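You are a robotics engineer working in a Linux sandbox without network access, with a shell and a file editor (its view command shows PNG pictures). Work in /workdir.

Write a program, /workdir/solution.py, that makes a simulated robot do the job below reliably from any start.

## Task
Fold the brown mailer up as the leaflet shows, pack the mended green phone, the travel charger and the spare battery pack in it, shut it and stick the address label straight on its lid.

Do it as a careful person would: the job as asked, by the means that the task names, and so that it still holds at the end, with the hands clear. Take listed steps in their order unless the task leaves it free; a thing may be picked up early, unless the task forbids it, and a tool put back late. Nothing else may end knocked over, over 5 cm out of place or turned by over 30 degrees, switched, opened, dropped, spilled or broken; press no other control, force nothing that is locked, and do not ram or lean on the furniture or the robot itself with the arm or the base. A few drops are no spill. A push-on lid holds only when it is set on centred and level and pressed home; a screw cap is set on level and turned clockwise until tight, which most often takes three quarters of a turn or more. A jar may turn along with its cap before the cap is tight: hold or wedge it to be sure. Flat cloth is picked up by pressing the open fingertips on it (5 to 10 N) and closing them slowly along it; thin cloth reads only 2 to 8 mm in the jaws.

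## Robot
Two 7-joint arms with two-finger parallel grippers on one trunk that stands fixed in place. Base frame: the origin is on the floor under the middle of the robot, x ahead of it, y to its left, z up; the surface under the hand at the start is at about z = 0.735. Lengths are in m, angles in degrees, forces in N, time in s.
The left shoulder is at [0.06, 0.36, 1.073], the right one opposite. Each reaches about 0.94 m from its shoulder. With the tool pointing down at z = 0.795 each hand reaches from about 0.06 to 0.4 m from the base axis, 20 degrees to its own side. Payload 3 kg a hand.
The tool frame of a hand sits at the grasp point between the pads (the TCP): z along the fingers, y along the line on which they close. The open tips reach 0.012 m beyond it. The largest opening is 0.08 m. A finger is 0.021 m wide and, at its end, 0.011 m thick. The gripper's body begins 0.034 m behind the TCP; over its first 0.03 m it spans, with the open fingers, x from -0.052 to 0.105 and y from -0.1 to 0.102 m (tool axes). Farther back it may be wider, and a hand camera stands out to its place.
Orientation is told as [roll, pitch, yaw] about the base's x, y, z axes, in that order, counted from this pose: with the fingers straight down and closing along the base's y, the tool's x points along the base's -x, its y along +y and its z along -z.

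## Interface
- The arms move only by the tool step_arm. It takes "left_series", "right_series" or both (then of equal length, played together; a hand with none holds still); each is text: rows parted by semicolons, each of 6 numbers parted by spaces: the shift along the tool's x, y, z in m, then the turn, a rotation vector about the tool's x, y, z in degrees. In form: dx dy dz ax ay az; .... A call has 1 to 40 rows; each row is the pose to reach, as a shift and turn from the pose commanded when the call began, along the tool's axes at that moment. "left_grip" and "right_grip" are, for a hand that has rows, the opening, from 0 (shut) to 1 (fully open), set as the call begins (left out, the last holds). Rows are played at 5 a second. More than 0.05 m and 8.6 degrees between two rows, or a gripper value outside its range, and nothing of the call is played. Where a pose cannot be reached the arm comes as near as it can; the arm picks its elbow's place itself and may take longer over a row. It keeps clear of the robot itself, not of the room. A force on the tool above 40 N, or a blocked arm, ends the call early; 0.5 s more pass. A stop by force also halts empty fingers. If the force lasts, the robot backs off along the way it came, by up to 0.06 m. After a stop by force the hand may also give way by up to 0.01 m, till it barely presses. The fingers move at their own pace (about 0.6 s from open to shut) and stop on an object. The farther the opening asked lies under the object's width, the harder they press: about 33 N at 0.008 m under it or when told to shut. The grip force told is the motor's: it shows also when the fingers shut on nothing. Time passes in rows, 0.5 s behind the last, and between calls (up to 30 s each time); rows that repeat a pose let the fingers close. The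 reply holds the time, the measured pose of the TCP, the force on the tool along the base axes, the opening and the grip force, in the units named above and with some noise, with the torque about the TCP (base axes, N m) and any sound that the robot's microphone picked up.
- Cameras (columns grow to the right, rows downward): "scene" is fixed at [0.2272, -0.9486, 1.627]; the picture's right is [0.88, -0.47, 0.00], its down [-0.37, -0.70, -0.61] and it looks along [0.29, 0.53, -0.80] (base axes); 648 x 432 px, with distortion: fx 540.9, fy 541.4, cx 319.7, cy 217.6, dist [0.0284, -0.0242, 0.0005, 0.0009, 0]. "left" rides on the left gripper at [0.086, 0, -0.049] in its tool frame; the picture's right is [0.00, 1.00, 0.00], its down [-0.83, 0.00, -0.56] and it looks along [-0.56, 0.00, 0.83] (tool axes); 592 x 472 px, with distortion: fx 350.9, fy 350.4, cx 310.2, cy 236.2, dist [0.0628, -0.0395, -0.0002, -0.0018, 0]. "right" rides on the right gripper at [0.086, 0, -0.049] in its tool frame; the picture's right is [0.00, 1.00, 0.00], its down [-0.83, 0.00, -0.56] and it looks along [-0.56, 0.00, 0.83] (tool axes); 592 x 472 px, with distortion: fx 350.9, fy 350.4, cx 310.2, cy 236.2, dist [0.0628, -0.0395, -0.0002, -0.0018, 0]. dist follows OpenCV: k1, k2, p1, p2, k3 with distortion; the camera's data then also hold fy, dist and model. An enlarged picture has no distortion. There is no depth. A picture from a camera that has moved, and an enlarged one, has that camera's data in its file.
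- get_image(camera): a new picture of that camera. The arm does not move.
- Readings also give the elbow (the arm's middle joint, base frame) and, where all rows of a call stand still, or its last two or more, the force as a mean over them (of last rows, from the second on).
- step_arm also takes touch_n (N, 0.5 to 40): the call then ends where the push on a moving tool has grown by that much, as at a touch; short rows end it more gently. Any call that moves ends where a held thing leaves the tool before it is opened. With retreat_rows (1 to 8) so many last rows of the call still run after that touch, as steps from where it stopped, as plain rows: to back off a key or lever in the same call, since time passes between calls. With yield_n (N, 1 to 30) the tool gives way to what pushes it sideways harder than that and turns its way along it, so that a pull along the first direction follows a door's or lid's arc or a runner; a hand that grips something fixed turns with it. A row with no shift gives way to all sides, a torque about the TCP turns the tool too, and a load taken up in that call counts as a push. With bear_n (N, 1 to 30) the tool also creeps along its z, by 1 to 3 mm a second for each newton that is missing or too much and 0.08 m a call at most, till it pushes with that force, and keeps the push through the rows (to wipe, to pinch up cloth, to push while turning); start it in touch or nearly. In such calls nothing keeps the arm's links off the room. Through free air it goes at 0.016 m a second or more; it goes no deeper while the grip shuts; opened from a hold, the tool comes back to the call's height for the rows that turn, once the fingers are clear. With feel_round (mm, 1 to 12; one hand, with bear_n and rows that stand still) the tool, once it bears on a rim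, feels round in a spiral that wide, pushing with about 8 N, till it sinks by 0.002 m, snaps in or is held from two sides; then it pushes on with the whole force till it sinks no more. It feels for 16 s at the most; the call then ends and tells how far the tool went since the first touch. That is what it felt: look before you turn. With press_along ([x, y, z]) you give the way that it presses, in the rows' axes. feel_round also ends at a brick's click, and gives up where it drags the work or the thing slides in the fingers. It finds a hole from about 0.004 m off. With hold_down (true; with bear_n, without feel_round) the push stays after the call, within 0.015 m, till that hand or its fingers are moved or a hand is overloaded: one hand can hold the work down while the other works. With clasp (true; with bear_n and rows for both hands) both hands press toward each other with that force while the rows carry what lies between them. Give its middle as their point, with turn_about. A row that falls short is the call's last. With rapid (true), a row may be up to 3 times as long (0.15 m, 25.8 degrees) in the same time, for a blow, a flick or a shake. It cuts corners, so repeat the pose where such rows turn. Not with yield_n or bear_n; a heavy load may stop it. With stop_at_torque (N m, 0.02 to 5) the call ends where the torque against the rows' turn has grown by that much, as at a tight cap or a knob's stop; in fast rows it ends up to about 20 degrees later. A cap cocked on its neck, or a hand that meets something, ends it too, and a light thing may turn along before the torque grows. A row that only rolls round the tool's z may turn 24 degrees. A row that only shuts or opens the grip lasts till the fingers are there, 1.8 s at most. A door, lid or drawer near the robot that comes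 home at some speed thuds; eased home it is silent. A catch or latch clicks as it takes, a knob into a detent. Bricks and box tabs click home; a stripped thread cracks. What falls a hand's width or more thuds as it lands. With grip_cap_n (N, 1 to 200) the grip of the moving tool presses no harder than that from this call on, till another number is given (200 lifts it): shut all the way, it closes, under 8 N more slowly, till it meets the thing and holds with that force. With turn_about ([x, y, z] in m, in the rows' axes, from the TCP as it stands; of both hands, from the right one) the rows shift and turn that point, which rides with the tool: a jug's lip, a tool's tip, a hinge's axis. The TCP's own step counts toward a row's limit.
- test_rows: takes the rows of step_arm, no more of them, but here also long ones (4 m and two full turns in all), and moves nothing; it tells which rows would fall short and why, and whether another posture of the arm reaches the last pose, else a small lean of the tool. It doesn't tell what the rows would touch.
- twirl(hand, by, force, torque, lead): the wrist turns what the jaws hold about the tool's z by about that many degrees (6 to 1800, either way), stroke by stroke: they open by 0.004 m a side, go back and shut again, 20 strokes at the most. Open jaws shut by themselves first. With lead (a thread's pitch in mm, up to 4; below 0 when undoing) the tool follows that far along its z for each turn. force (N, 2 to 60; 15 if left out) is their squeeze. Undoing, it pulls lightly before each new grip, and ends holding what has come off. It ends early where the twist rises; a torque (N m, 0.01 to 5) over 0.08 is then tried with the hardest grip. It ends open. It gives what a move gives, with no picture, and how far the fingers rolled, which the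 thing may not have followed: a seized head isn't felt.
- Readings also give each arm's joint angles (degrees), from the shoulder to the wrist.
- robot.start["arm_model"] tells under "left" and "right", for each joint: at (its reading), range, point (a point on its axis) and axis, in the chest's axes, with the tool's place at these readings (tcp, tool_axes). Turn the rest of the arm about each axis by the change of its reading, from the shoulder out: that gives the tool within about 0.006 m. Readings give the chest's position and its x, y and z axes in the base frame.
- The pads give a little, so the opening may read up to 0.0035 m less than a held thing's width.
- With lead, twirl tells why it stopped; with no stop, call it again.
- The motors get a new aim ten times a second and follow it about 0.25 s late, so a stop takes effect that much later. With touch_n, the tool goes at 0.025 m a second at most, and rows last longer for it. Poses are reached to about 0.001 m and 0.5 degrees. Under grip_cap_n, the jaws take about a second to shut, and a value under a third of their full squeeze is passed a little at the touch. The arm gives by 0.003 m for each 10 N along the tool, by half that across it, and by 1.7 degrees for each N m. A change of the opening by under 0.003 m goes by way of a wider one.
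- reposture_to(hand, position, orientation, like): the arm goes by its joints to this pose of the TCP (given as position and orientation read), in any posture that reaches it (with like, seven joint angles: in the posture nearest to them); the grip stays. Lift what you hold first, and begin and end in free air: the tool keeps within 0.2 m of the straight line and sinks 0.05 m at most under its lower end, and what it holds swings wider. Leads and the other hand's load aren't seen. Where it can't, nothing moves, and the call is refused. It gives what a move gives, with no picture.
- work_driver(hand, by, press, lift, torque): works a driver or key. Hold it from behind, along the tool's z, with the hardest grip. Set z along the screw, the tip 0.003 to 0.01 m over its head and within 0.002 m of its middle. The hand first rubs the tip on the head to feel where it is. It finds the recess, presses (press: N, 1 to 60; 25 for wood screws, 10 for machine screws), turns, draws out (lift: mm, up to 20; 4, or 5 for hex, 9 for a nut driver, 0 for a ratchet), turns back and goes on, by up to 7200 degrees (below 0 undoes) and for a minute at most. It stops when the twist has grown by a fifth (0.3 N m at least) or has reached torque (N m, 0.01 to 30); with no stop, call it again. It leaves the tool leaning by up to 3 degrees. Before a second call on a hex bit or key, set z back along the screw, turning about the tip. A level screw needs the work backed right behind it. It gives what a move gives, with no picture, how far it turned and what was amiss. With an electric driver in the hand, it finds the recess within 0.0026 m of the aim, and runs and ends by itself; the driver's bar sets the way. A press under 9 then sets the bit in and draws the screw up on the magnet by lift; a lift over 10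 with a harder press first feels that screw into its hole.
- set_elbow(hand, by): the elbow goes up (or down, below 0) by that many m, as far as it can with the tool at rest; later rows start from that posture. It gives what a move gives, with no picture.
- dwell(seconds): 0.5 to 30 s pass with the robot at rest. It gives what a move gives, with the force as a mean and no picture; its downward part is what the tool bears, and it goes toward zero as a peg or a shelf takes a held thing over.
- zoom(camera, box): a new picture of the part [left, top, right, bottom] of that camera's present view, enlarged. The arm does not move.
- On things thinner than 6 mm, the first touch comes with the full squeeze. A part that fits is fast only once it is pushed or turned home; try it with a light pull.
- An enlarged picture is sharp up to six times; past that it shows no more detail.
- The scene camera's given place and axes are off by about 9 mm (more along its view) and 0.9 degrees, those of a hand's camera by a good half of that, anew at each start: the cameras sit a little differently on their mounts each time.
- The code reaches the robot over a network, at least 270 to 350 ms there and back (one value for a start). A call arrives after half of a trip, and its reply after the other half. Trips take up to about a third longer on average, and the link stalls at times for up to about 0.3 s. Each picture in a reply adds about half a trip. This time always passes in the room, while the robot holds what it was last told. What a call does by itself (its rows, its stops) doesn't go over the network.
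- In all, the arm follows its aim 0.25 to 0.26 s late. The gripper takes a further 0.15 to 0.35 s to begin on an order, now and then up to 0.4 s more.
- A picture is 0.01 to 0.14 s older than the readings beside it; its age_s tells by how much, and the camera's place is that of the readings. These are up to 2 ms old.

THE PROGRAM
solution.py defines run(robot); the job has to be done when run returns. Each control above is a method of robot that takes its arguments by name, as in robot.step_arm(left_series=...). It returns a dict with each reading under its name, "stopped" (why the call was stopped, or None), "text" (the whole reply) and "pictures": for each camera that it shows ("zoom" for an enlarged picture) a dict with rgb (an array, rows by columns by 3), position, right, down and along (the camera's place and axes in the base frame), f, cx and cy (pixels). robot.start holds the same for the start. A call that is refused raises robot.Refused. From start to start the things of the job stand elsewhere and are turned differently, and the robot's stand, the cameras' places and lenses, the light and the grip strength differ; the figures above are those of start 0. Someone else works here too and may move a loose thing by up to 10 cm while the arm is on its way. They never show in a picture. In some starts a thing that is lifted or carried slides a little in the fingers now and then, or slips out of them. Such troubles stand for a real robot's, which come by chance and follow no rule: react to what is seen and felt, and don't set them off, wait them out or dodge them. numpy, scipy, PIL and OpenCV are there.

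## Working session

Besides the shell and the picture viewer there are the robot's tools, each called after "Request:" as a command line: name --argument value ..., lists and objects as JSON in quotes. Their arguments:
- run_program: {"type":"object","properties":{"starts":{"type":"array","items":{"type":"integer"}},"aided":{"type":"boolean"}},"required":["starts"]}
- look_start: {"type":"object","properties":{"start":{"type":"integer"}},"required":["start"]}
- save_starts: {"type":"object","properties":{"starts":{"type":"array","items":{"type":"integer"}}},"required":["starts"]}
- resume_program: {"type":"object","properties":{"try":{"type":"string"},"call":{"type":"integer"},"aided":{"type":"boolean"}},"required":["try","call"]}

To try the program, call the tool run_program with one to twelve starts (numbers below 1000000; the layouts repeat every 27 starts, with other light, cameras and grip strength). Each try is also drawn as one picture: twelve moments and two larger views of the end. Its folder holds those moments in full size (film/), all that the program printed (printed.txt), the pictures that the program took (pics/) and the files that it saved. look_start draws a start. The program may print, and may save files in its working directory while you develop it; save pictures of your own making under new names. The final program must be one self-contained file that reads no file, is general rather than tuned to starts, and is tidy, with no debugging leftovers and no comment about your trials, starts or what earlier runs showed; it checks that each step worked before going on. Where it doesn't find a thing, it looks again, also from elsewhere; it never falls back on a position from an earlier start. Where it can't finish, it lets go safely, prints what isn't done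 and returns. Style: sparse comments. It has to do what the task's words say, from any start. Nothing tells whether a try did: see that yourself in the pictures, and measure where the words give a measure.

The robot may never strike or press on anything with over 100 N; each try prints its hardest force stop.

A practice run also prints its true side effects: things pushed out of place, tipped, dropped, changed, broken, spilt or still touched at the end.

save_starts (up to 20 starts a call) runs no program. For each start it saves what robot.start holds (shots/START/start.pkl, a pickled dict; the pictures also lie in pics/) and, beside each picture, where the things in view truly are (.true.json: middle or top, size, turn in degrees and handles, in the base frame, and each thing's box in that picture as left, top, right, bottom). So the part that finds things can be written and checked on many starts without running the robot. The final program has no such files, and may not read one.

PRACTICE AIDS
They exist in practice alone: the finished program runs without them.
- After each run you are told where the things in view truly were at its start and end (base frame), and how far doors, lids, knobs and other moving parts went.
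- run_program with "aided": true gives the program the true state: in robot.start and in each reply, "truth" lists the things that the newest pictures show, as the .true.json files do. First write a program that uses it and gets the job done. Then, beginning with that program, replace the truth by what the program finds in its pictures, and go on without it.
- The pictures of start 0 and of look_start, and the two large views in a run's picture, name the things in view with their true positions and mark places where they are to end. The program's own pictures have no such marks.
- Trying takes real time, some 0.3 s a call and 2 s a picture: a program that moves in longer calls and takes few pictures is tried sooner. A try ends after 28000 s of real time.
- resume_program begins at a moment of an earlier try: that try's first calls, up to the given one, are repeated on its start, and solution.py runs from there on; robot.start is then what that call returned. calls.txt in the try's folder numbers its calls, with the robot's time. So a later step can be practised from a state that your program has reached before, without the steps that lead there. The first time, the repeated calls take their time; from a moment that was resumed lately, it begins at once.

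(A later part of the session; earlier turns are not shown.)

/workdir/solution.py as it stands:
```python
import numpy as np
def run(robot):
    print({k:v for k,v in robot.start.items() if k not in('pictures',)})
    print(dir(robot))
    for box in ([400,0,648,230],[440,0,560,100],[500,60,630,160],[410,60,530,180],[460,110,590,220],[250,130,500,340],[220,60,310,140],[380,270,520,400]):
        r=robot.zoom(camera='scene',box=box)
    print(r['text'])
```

View /workdir/tmp/sheet0.png

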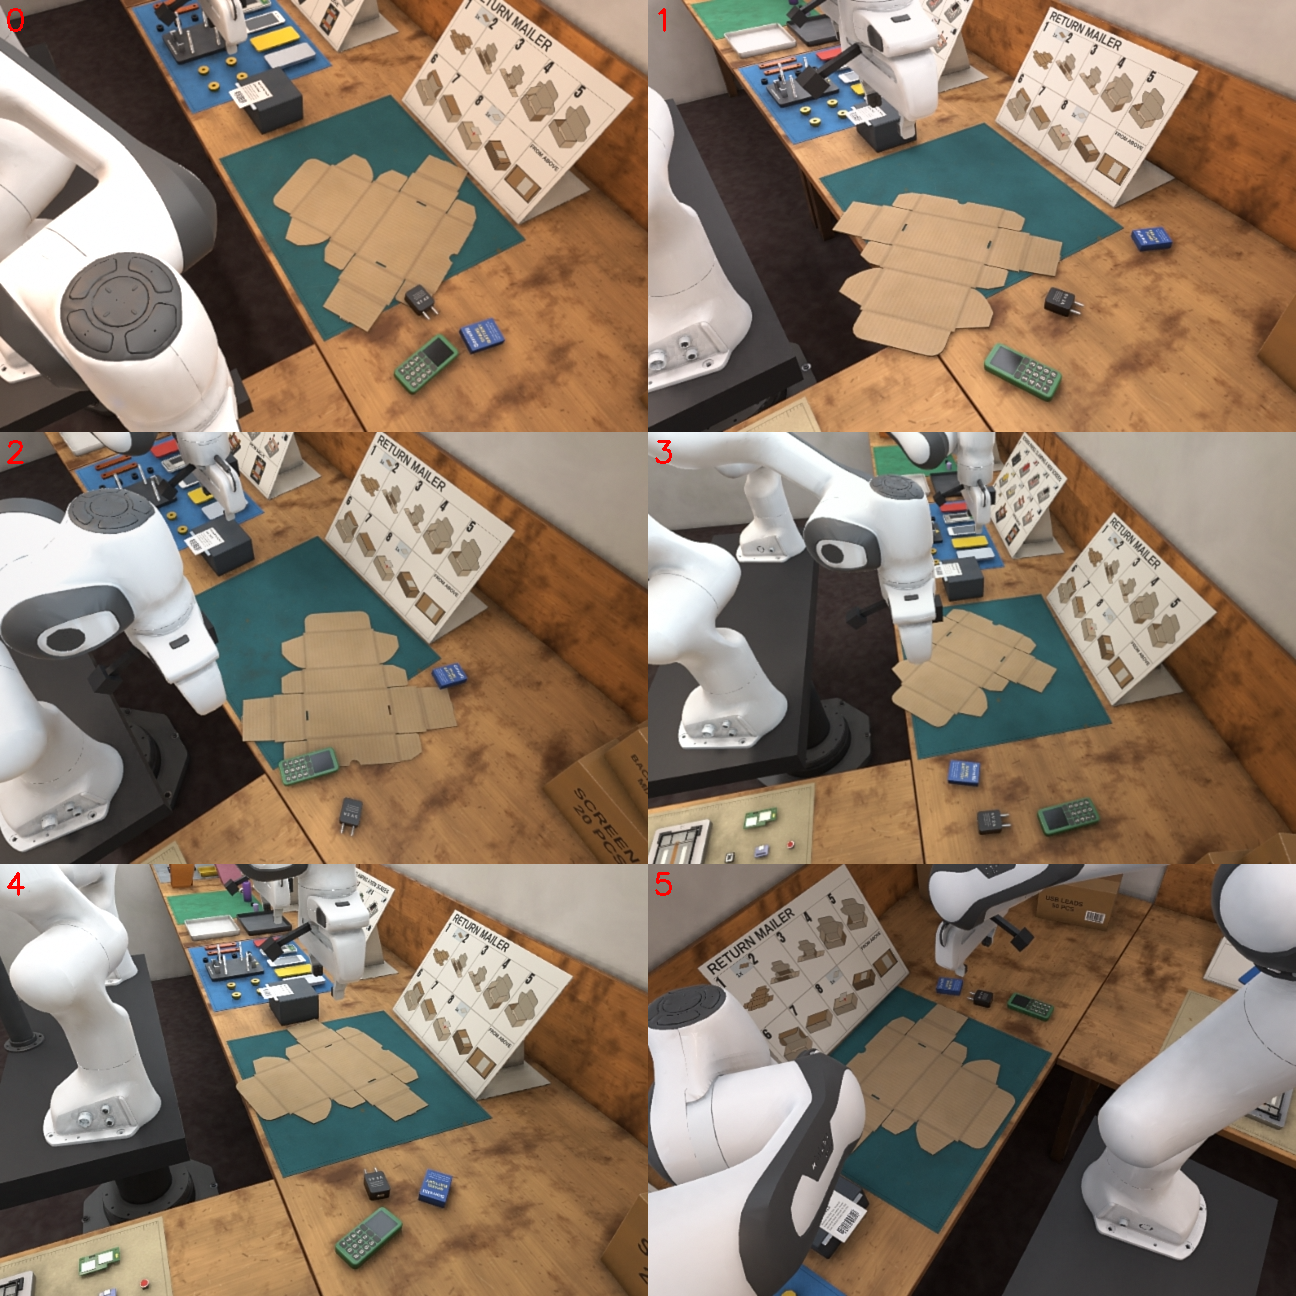

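View /workdir/tmp/sheet1.png

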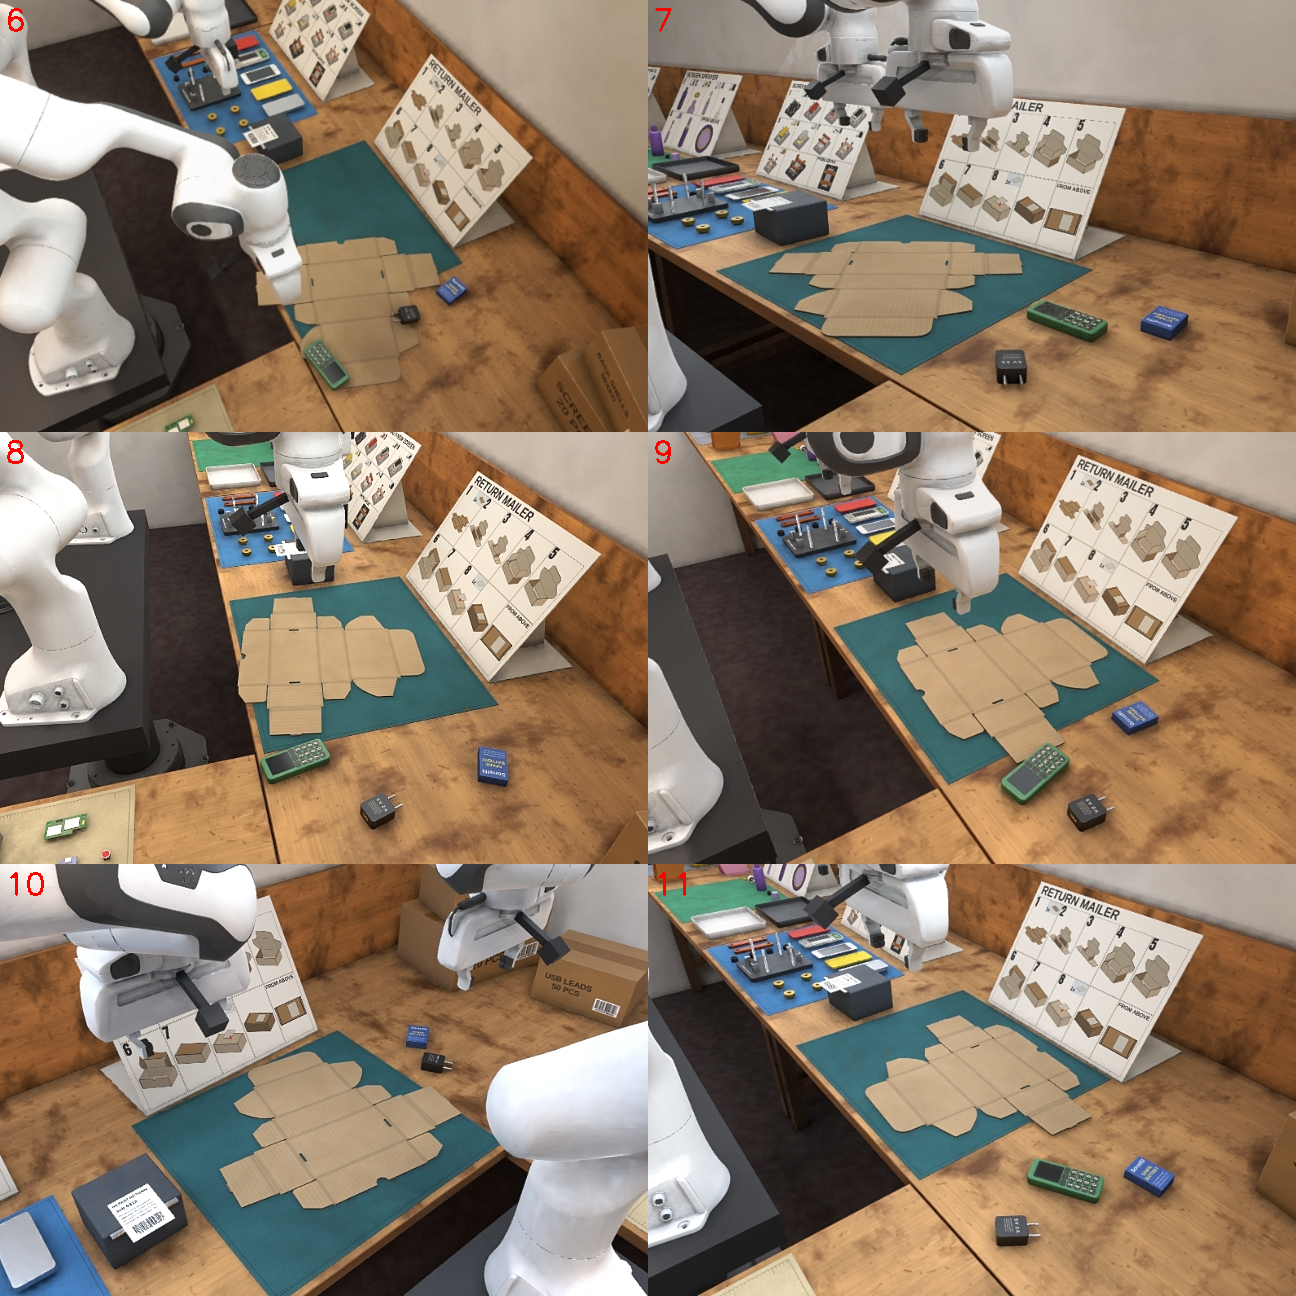

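```bash
cd /workdir; cat > tmp/lib0.py <<'E'
import numpy as np, cv2
from scipy.spatial.transform import Rotation as Rot, Slerp
R0=np.diag([-1.,1.,-1.])
def rpy2R(o): return Rot.from_euler('xyz',o,degrees=True).as_matrix()@R0
def R2rpy(R): return Rot.from_matrix(R@R0.T).as_euler('xyz',degrees=True)
class Bot:
    def __init__(s,robot):
        s.r=robot; s.last=robot.start
        s.cmd={h:s.pose(h) for h in('left','right')}
    def pose(s,h): return np.array(s.last[h+'_position']),rpy2R(s.last[h+'_orientation'])
    def go(s,h,p,R=None,grip=None,step=.04,ang=8,**kw):
        p0,Ra=s.cmd[h]; p=np.array(p,float); R=Ra if R is None else R
        rv=Rot.from_matrix(Ra.T@R).as_rotvec(degrees=True)
        n=int(max(1,np.ceil(np.linalg.norm(p-p0)/step),np.ceil(np.linalg.norm(rv)/ang)))
        d=Ra.T@(p-p0)
        rows=';'.join(' '.join('%.5f'%v for v in np.r_[d*k/n,rv*k/n]) for k in range(1,n+1))
        a={h+'_series':rows}
        if grip is not None: a[h+'_grip']=grip
        s.last=s.r.step_arm(**a,**kw)
        s.cmd[h]=(p,R)
        return s.last
E
cat tmp/lib0.py > solution.py; cat >> solution.py <<'E'
def run(robot):
    b=Bot(robot)
    r=b.go('right',[.5,-.6,1.05]); print(r['text'],list(r['pictures']))
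    r=b.go('right',[.70,-.40,1.02],rpy2R([0,-20,0])); print(r['text'])
    r=robot.get_image(camera='right'); print(r['text'])
    for y in range(0,400,110):
        for x in range(60,500,130):
            robot.zoom(camera='right',box=[x,y,x+150,y+120])
    r=b.go('right',[.70,-.40,1.02],rpy2R([0,34,0])); print(r['text'])
    r=robot.get_image(camera='right')
    r=robot.get_image(camera='scene')
E
```

```text
(no output)
```

Request:
run_program --starts '[0]'

```text
start 0: the program crashed; ended at 8 s after 7 calls; force stops 0; side effects: none; picture: runs/003_start0/film.png
truly, at the start (base frame, m): brown mailer middle [0.656, -0.478, 0.739], turned 29.0 degrees; mended green phone middle [0.542, -0.722, 0.743], turned -79.0 degrees; brown mailer inside top [0.654, -0.475, 0.74], turned 29.0 degrees; travel charger middle [0.598, -0.63, 0.75], turned -175.0 degrees; spare battery pack middle [0.654, -0.727, 0.743], turned 80.0 degrees; address label middle [0.533, -0.034, 0.81], turned -89.0 degrees; label feeder middle [0.576, -0.034, 0.772], turned -89.0 degrees; coin motor middle [0.167, -0.73, 0.745], turned -180.0 degrees; earpiece middle [0.167, -0.79, 0.745], turned -180.0 degrees; front camera middle [0.117, -0.79, 0.745], turned -180.0 degrees; charging board middle [0.117, -0.73, 0.745], turned -180.0 degrees; thumb nut middle [0.49, 0.105, 0.744], turned 90.0 degrees; main board middle [0.107, -0.668, 0.745], turned 180.0 degrees; thumb nut middle [0.565, 0.105, 0.744], turned 90.0 degrees; orange battery middle [0.092, -0.875, 0.746], turned -180.0 degrees; brown mailer tuck flap middle [0.539, -0.27, 0.739], turned to 0.0 degrees (shut 90.0, open 0.0)
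truly, at the end (base frame, m): brown mailer middle [0.656, -0.478, 0.739], turned 29.0 degrees; mended green phone middle [0.542, -0.722, 0.743], turned -79.0 degrees; brown mailer inside top [0.654, -0.475, 0.74], turned 29.0 degrees; travel charger middle [0.598, -0.63, 0.75], turned -175.0 degrees; spare battery pack middle [0.654, -0.727, 0.743], turned 80.0 degrees; address label middle [0.533, -0.034, 0.81], turned -89.0 degrees; label feeder middle [0.576, -0.034, 0.772], turned -89.0 degrees; brown mailer right back ear middle [0.715, -0.353, 0.739], turned to -0.0 degrees (shut 90.0, open 0.0); brown mailer right outer wall middle [0.764, -0.417, 0.739], turned to 0.1 degrees (shut 90.0, open 0.0); brown mailer back wall middle [0.616, -0.406, 0.739], turned to 0.0 degrees (shut 90.0, open 0.0); brown mailer right wall top middle [0.794, -0.401, 0.739], turned to 0.0 degrees (shut 90.0, open 0.0); brown mailer right lid wing middle [0.667, -0.285, 0.739], turned to -0.0 degrees (shut 90.0, open 0.0); brown mailer right inner wall middle [0.822, -0.384, 0.739], turned to 0.0 degrees (shut 90.0, open 0.0); brown mailer right front ear middle [0.794, -0.493, 0.739], turned to -0.0 degrees (shut 90.0, open 0.0); brown mailer lid middle [0.576, -0.337, 0.739], turned to 0.0 degrees (shut 90.0, open 0.0); thumb nut middle [0.49, 0.105, 0.744], turned 90.0 degrees
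truly, parts that move: brown mailer tuck flap turns from 90 (shut) to 0 (open) degrees: 0 at the start, 0 to 0 on the way, 0 at the end; brown mailer left inner wall turns from 90 (shut) to 0 (open) degrees: 0 at the start, 0 to 0 on the way, 0 at the end; brown mailer left wall top turns from 90 (shut) to 0 (open) degrees: 0 at the start, 0 to 0 on the way, 0 at the end; brown mailer left outer wall turns from 90 (shut) to 0 (open) degrees: 0 at the start, 0 to 0 on the way, 0 at the end; brown mailer left front ear turns from 90 (shut) to 0 (open) degrees: -0.1 at the start, -0.1 to -0.1 on the way, -0.1 at the end; brown mailer left back ear turns from 90 (shut) to 0 (open) degrees: 0 at the start, 0 to 0 on the way, 0 at the end; brown mailer right back ear turns from 90 (shut) to 0 (open) degrees: -0 at the start, -0 to -0 on the way, -0 at the end; brown mailer right outer wall turns from 90 (shut) to 0 (open) degrees: 0.1 at the start, 0.1 to 0.1 on the way, 0.1 at the end
time: 3.3
left_position: [0.4801, -0.0706, 1.0057]
left_orientation: [0.0, 0.0, 0.0]
left_force: [-0.6, -0.7, 0.8]
left_torque: [-0.05, -0.03, -0.02]
left_gripper_width: 0.0796
left_gripper_force: 0.0
left_joint angles: [41.4, 12.9, 4.5, 111.8, -1.2, 55.4, 46.5]
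left_elbow: [0.1708, 0.256, 1.3646]
right_position: [0.4986, -0.601, 1.0518]
right_orientation: [0.0, 0.0, 0.0]
right_force: [0.4, -0.4, -0.2]
right_torque: [0.03, -0.01, -0.03]
right_gripper_width: 0.0799
right_gripper_force: 0.1
right_joint angles: [-31.5, -6.8, 2.7, 129.4, 0.4, 57.4, -29.1]
right_elbow: [0.0984, -0.3807, 1.3926]
right joints allow a turn about the tool's z of: [150.0, -180.0]
chest position: [0.0001, 0.0001, 1.073]
chest axes: [[1.0, 0.0, 0.0], [0.0, 1.0, 0.0], [0.0, 0.0, 1.0]] []
time: 5.7
left_position: [0.4802, -0.0704, 1.0056]
left_orientation: [0.0, 0.0, 0.0]
left_force: [-0.6, 0.5, -0.2]
left_torque: [-0.02, 0.01, 0.0]
left_gripper_width: 0.0796
left_gripper_force: 0.0
left_joint angles: [41.4, 12.8, 4.5, 111.8, -1.2, 55.4, 46.5]
left_elbow: [0.1708, 0.256, 1.3646]
right_position: [0.6979, -0.3975, 1.0202]
right_orientation: [0.3, -20.0, 0.0]
right_force: [0.3, 1.0, -0.1]
right_torque: [0.02, -0.03, 0.01]
right_gripper_width: 0.0799
right_gripper_force: 0.1
right_joint angles: [-16.6, 10.7, 13.3, 119.6, -1.7, 30.0, -2.6]
right_elbow: [0.201, -0.3799, 1.3706]
right joints allow a turn about the tool's z of: [120.0, -240.0]
chest position: [0.0003, 0.0002, 1.073]
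chest axes: [[1.0, 0.0002, -0.0001], [-0.0002, 1.0, -0.0001], [0.0001, 0.0001, 1.0]]
taken
Traceback (most recent call last):
  File "solution.py", line 29, in run
    robot.zoom(camera='right',box=[x,y,x+150,y+120])
    ~~~~~~~~~~^^^^^^^^^^^^^^^^^^^^^^^^^^^^^^^^^^^^^^
Refused: 600 is not a number from 0 to 592
```

```bash
cd /workdir; ls runs/003_start0/pics; cat tmp/lib0.py > solution.py; cat >> solution.py <<'E'
import json
def run(robot):
    b=Bot(robot)
    r=b.go('right',[.5,-.6,1.05])
    r=b.go('right',[.70,-.40,1.02],rpy2R([0,-20,0]))
    r=robot.get_image(camera='right')
    for y in range(60,400,110):
        for x in range(60,440,120):
            robot.zoom(camera='right',box=[x,y,x+150,min(472,y+120)])
    r=b.go('right',[.60,-.42,1.02],rpy2R([0,34,0])); print(r['text'])
    r=robot.get_image(camera='right')
    for t in r['truth']: print(t)
    r=robot.get_image(camera='scene')
E
```

```text
000_left.json
000_left.png
000_right.json
000_right.png
000_scene.json
000_scene.png
004_right.json
004_right.png
005_zoom.json
005_zoom.png
006_zoom.json
006_zoom.png
007_zoom.json
007_zoom.png
```

View /workdir/runs/003_start0/pics/001_right.png

```text
The path /workdir/runs/003_start0/pics/001_right.png does not exist. Please provide a valid path.
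```

View /workdir/runs/003_start0/pics/004_right.png

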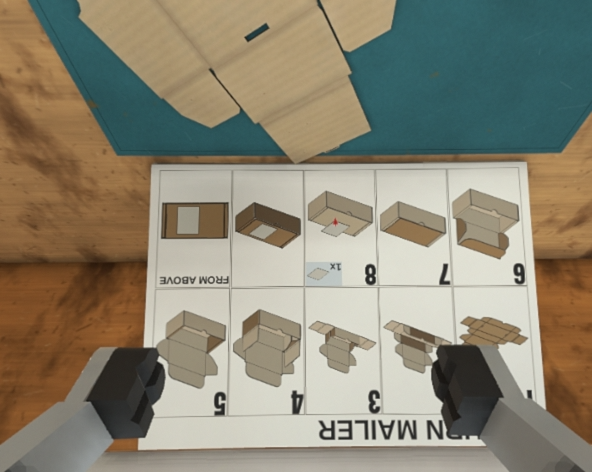

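```bash
cd /workdir; cat tmp/lib0.py > solution.py; cat >> solution.py <<'E'
import json
def run(robot):
    b=Bot(robot)
    r=b.go('right',[.5,-.6,1.05])
    r=b.go('right',[.70,-.40,1.02],rpy2R([0,-20,0]))
    r=robot.get_image(camera='right')
    for c in [(490,328),(415,345),(340,345),(268,345),(195,345),(486,222),(412,222),(340,215),(268,222),(195,222)]:
        robot.zoom(camera='right',box=[c[0]-50,c[1]-45,c[0]+50,c[1]+45])
    r=b.go('right',[.68,-.42,1.02],rpy2R([0,34,0])); print(r['text'])
    r=robot.get_image(camera='right')
    for t in r['truth']: print(t)
    r=robot.get_image(camera='scene')
E
```

```text
(no output)
```

Request:
run_program --starts '[0]' --aided true

```text
start 0: the program ran to its end; ended at 15 s after 16 calls; force stops 0; side effects: none; picture: runs/004_start0/film.png
truly, at the start (base frame, m): brown mailer middle [0.656, -0.478, 0.739], turned 29.0 degrees; mended green phone middle [0.542, -0.722, 0.743], turned -79.0 degrees; brown mailer inside top [0.654, -0.475, 0.74], turned 29.0 degrees; travel charger middle [0.598, -0.63, 0.75], turned -175.0 degrees; spare battery pack middle [0.654, -0.727, 0.743], turned 80.0 degrees; address label middle [0.533, -0.034, 0.81], turned -89.0 degrees; label feeder middle [0.576, -0.034, 0.772], turned -89.0 degrees; coin motor middle [0.167, -0.73, 0.745], turned -180.0 degrees; earpiece middle [0.167, -0.79, 0.745], turned -180.0 degrees; front camera middle [0.117, -0.79, 0.745], turned -180.0 degrees; charging board middle [0.117, -0.73, 0.745], turned -180.0 degrees; thumb nut middle [0.49, 0.105, 0.744], turned 90.0 degrees; main board middle [0.107, -0.668, 0.745], turned 180.0 degrees; thumb nut middle [0.565, 0.105, 0.744], turned 90.0 degrees; orange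 battery middle [0.092, -0.875, 0.746], turned -180.0 degrees; brown mailer tuck flap middle [0.539, -0.27, 0.739], turned to 0.0 degrees (shut 90.0, open 0.0)
truly, at the end (base frame, m): brown mailer middle [0.656, -0.478, 0.739], turned 29.0 degrees; mended green phone middle [0.542, -0.722, 0.743], turned -79.0 degrees; brown mailer inside top [0.654, -0.475, 0.74], turned 29.0 degrees; travel charger middle [0.598, -0.63, 0.75], turned -175.0 degrees; spare battery pack middle [0.654, -0.727, 0.743], turned 80.0 degrees; address label middle [0.533, -0.034, 0.81], turned -89.0 degrees; label feeder middle [0.576, -0.034, 0.772], turned -89.0 degrees; brown mailer back wall middle [0.616, -0.406, 0.739], turned to 0.0 degrees (shut 90.0, open 0.0); brown mailer right back ear middle [0.715, -0.353, 0.739], turned to -0.0 degrees (shut 90.0, open 0.0); brown mailer right outer wall middle [0.764, -0.417, 0.739], turned to 0.1 degrees (shut 90.0, open 0.0); brown mailer right wall top middle [0.794, -0.401, 0.739], turned to 0.0 degrees (shut 90.0, open 0.0); brown mailer front wall middle [0.696, -0.549, 0.739], turned to -0.1 degrees (shut 90.0, open 0.0); brown mailer lid middle [0.576, -0.337, 0.739], turned to 0.0 degrees (shut 90.0, open 0.0); brown mailer right front ear middle [0.794, -0.493, 0.739], turned to -0.0 degrees (shut 90.0, open 0.0); brown mailer right lid wing middle [0.667, -0.285, 0.739], turned to -0.0 degrees (shut 90.0, open 0.0); thumb nut middle [0.49, 0.105, 0.744], turned 90.0 degrees
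truly, parts that move: brown mailer tuck flap turns from 90 (shut) to 0 (open) degrees: 0 at the start, 0 to 0 on the way, 0 at the end; brown mailer left inner wall turns from 90 (shut) to 0 (open) degrees: 0 at the start, 0 to 0 on the way, 0 at the end; brown mailer left wall top turns from 90 (shut) to 0 (open) degrees: 0 at the start, 0 to 0 on the way, 0 at the end; brown mailer left outer wall turns from 90 (shut) to 0 (open) degrees: 0 at the start, 0 to 0 on the way, 0 at the end; brown mailer left front ear turns from 90 (shut) to 0 (open) degrees: -0.1 at the start, -0.1 to -0.1 on the way, -0.1 at the end; brown mailer left back ear turns from 90 (shut) to 0 (open) degrees: 0 at the start, 0 to 0 on the way, 0 at the end; brown mailer right back ear turns from 90 (shut) to 0 (open) degrees: -0 at the start, -0 to -0 on the way, -0 at the end; brown mailer right outer wall turns from 90 (shut) to 0 (open) degrees: 0.1 at the start, 0.1 to 0.1 on the way, 0.1 at the end
6], 'yaw': -79.0, 'tilt': 0, 'foot_top_z': [0.735, 0.751]}
{'name': 'brown mailer inside', 'top': [0.654, -0.475, 0.74], 'size': [0.142, 0.076], 'yaw': 29.0}
{'name': 'travel charger', 'centre': [0.598, -0.63, 0.75], 'size': [0.036, 0.061, 0.021], 'yaw': -175.0, 'tilt': 0, 'foot_top_z': [0.74, 0.761]}
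{'name': 'spare battery pack', 'centre': [0.654, -0.727, 0.743], 'size': [0.044, 0.062, 0.017], 'yaw': 80.0, 'tilt': 0, 'foot_top_z': [0.735, 0.752]}
{'name': 'address label', 'centre': [0.533, -0.034, 0.81], 'size': [0.062, 0.08, 0.0], 'yaw': -89.0, 'tilt': 0, 'foot_top_z': [0.81, 0.811]}
{'name': 'label feeder', 'centre': [0.576, -0.034, 0.772], 'size': [0.12, 0.118, 0.075], 'yaw': -89.0, 'tilt': 0, 'foot_top_z': [0.735, 0.81]}
{'name': 'brown mailer back wall', 'centre': [0.616, -0.406, 0.739], 'moves': 'turns', 'axis': [0.87, 0.49, 0.0], 'pivot': [0.631, -0.433, 0.739], 'now': 0.0, 'shut_open': [90.0, 0.0]}
{'name': 'brown mailer right back ear', 'centre': [0.715, -0.353, 0.739], 'handles': [[0.731, -0.348, 0.739]], 'moves': 'turns', 'axis': [0.49, -0.87, 0.0], 'pivot': [0.694, -0.362, 0.739], 'now': -0.0, 'shut_open': [90.0, 0.0]}
{'name': 'brown mailer right outer wall', 'centre': [0.764, -0.417, 0.739], 'moves': 'turns', 'axis': [0.49, -0.87, 0.0], 'pivot': [0.737, -0.432, 0.739], 'now': 0.1, 'shut_open': [90.0, 0.0]}
{'name': 'brown mailer right wall top', 'centre': [0.794, -0.401, 0.739], 'moves': 'turns', 'axis': [0.49, -0.87, 0.0], 'pivot': [0.791, -0.402, 0.739], 'now': 0.0, 'shut_open': [90.0, 0.0]}
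{'name': 'brown mailer front wall', 'centre': [0.696, -0.549, 0.739], 'moves': 'turns', 'axis': [-0.87, -0.49, 0.0], 'pivot': [0.681, -0.523, 0.739], 'now': -0.1, 'shut_open': [90.0, 0.0]}
{'name': 'brown mailer lid', 'centre': [0.576, -0.337, 0.739], 'moves': 'turns', 'axis': [0.87, 0.49, 0.0], 'pivot': [0.601, -0.38, 0.739], 'now': 0.0, 'shut_open': [90.0, 0.0]}
{'name': 'brown mailer right front ear', 'centre': [0.794, -0.493, 0.739], 'handles': [[0.807, -0.481, 0.739]], 'moves': 'turns', 'axis': [0.49, -0.87, 0.0], 'pivot': [0.775, -0.506, 0.739], 'now': -0.0, 'shut_open': [90.0, 0.0]}
{'name': 'brown mailer right lid wing', 'centre': [0.667, -0.285, 0.739], 'handles': [[0.681, -0.266, 0.739]], 'moves': 'turns', 'axis': [0.49, -0.87, 0.0], 'pivot': [0.649, -0.298, 0.739], 'now': -0.0, 'shut_open': [90.0, 0.0]}
{'name': 'thumb nut', 'centre': [0.49, 0.105, 0.744], 'size': [0.028, 0.028, 0.014], 'yaw': 90.0, 'tilt': 0, 'foot_top_z': [0.737, 0.751]}
```

```bash
cd /workdir; ls runs/004_start0/pics | grep png; python3 -c "
import cv2,glob,numpy as np
f=sorted(glob.glob('runs/004_start0/pics/*zoom.png'))
ims=[cv2.imread(x)[::-1,::-1] for x in f]
print(ims[0].shape)
cv2.imwrite('tmp/leaf1.png',np.vstack([np.hstack(ims[0:2]),np.hstack(ims[2:4])]))
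cv2.imwrite('tmp/leaf2.png',np.vstack([np.hstack(ims[4:6]),np.hstack(ims[6:8]),np.hstack(ims[8:10])]))
"
```

```text
000_left.png
000_right.png
000_scene.png
004_right.png
005_zoom.png
006_zoom.png
007_zoom.png
008_zoom.png
009_zoom.png
010_zoom.png
011_zoom.png
012_zoom.png
013_zoom.png
014_zoom.png
017_right.png
018_scene.png
(476, 592, 3)
```

View /workdir/tmp/leaf1.png

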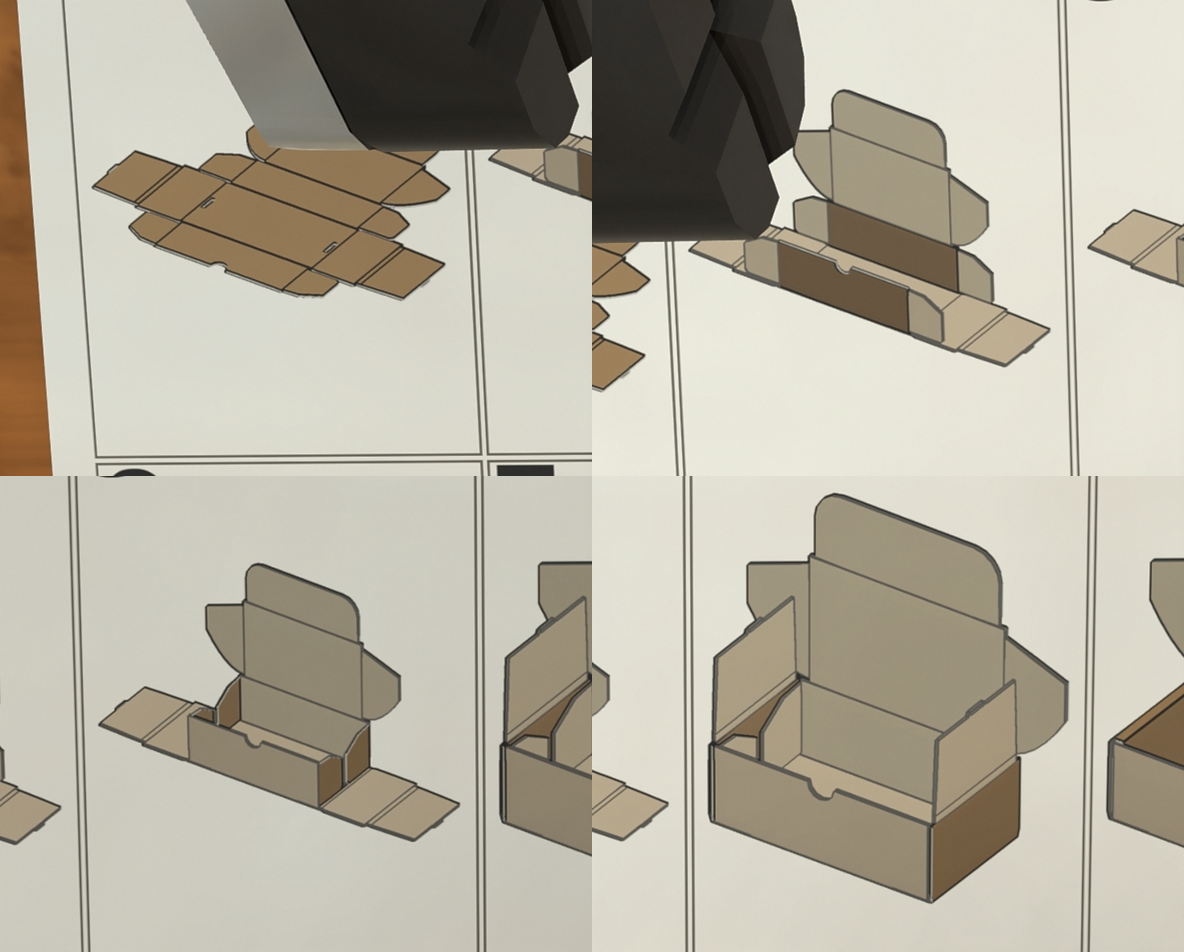

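View /workdir/tmp/leaf2.png

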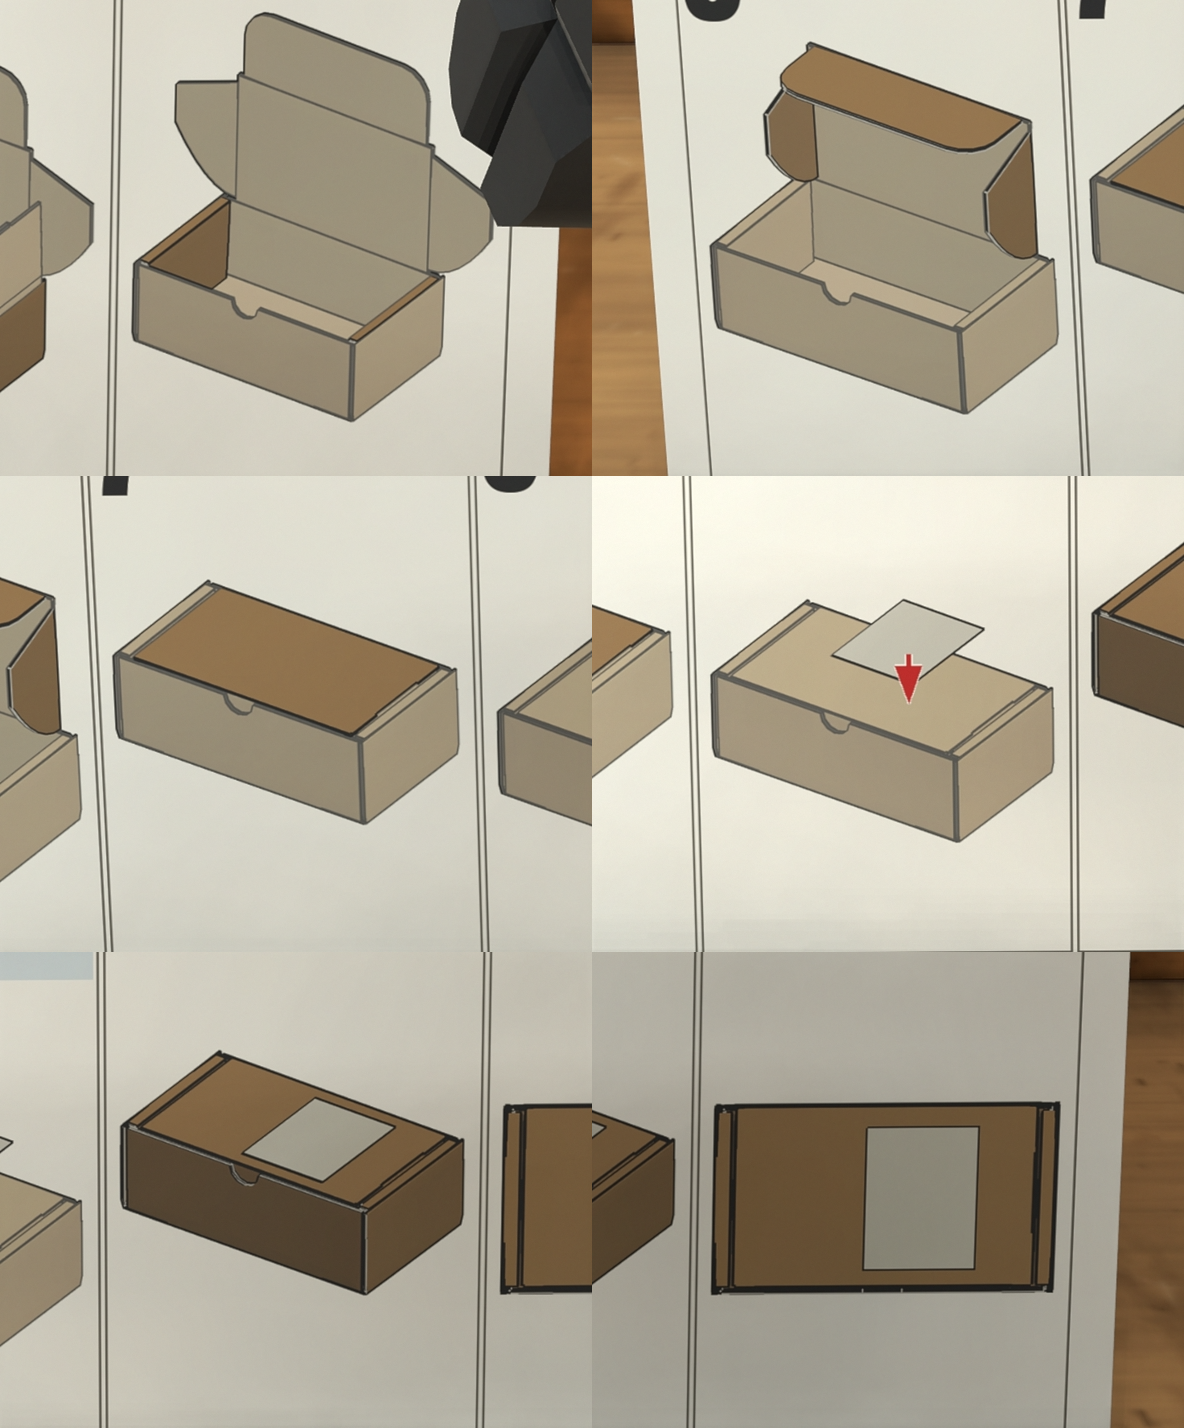

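View /workdir/runs/004_start0/pics/017_right.png

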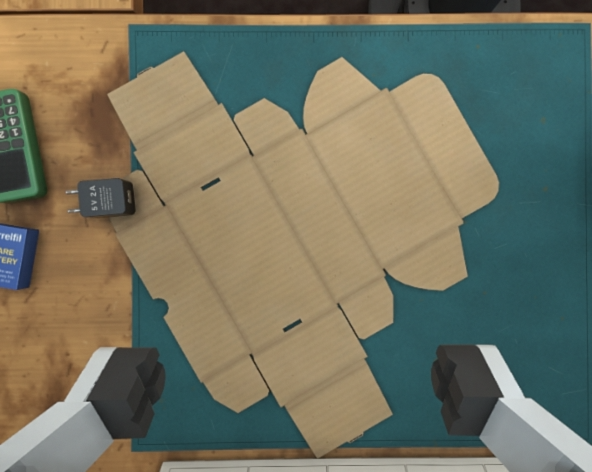

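```bash
cd /workdir; cat > tmp/rect.py <<'E'
import pickle,cv2,numpy as np,json
def project(pic,P):
    R=np.array([pic['right'],pic['down'],pic['along']]);q=(P-np.array(pic['position']))@R.T
    z=np.maximum(q[...,2],1e-3);x=q[...,0]/z;y=q[...,1]/z
    if pic.get('dist') is not None:
        k1,k2,p1,p2,k3=pic['dist'];r2=np.minimum(x*x+y*y,1.6);g=1+k1*r2+k2*r2**2+k3*r2**3
        x,y=x*g+2*p1*x*y+p2*(r2+2*x*x),y*g+p1*(r2+2*y*y)+2*p2*x*y
    return np.stack([pic['f']*x+pic['cx'],pic.get('fy',pic['f'])*y+pic['cy']],-1)
def rect(pic,x0,x1,y0,y1,res,z):
    X,Y=np.meshgrid(np.arange(x1,x0,-res),np.arange(y1,y0,-res),indexing='ij')
    uv=project(pic,np.stack([X,Y,X*0+z],-1)).astype(np.float32)
    return cv2.remap(pic['rgb'],uv[...,0],uv[...,1],cv2.INTER_LINEAR)
if __name__=='__main__':
    ims=[]
    for s in range(20):
        d=pickle.load(open(f'shots/{s}/start.pkl','rb'))
        im=rect(d['pictures']['scene'],.2,1.1,-1.0,.2,.003,.737)[:,:,::-1].copy()
        for x in np.arange(.2,1.1,.1): cv2.line(im,(0,int((1.1-x)/.003)),(8,int((1.1-x)/.003)),(255,255,255))
        for y in np.arange(-1,.2,.1): cv2.line(im,(int((.2-y)/.003),0),(int((.2-y)/.003),8),(255,255,255))
        cv2.circle(im,(int((.2-.36)/.003),int((1.1-.06)/.003)),int(.79/.003),(0,255,255))
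        cv2.circle(im,(int((.2+.36)/.003),int((1.1-.06)/.003)),int(.79/.003),(255,255,0))
        cv2.putText(im,str(s),(5,30),0,1,(0,0,255),2)
        ims.append(im)
    cv2.imwrite('tmp/rect.png',np.vstack([np.hstack(ims[i*4:i*4+4]) for i in range(5)]))
E
python3 tmp/rect.py
```

```text
(no output)
```

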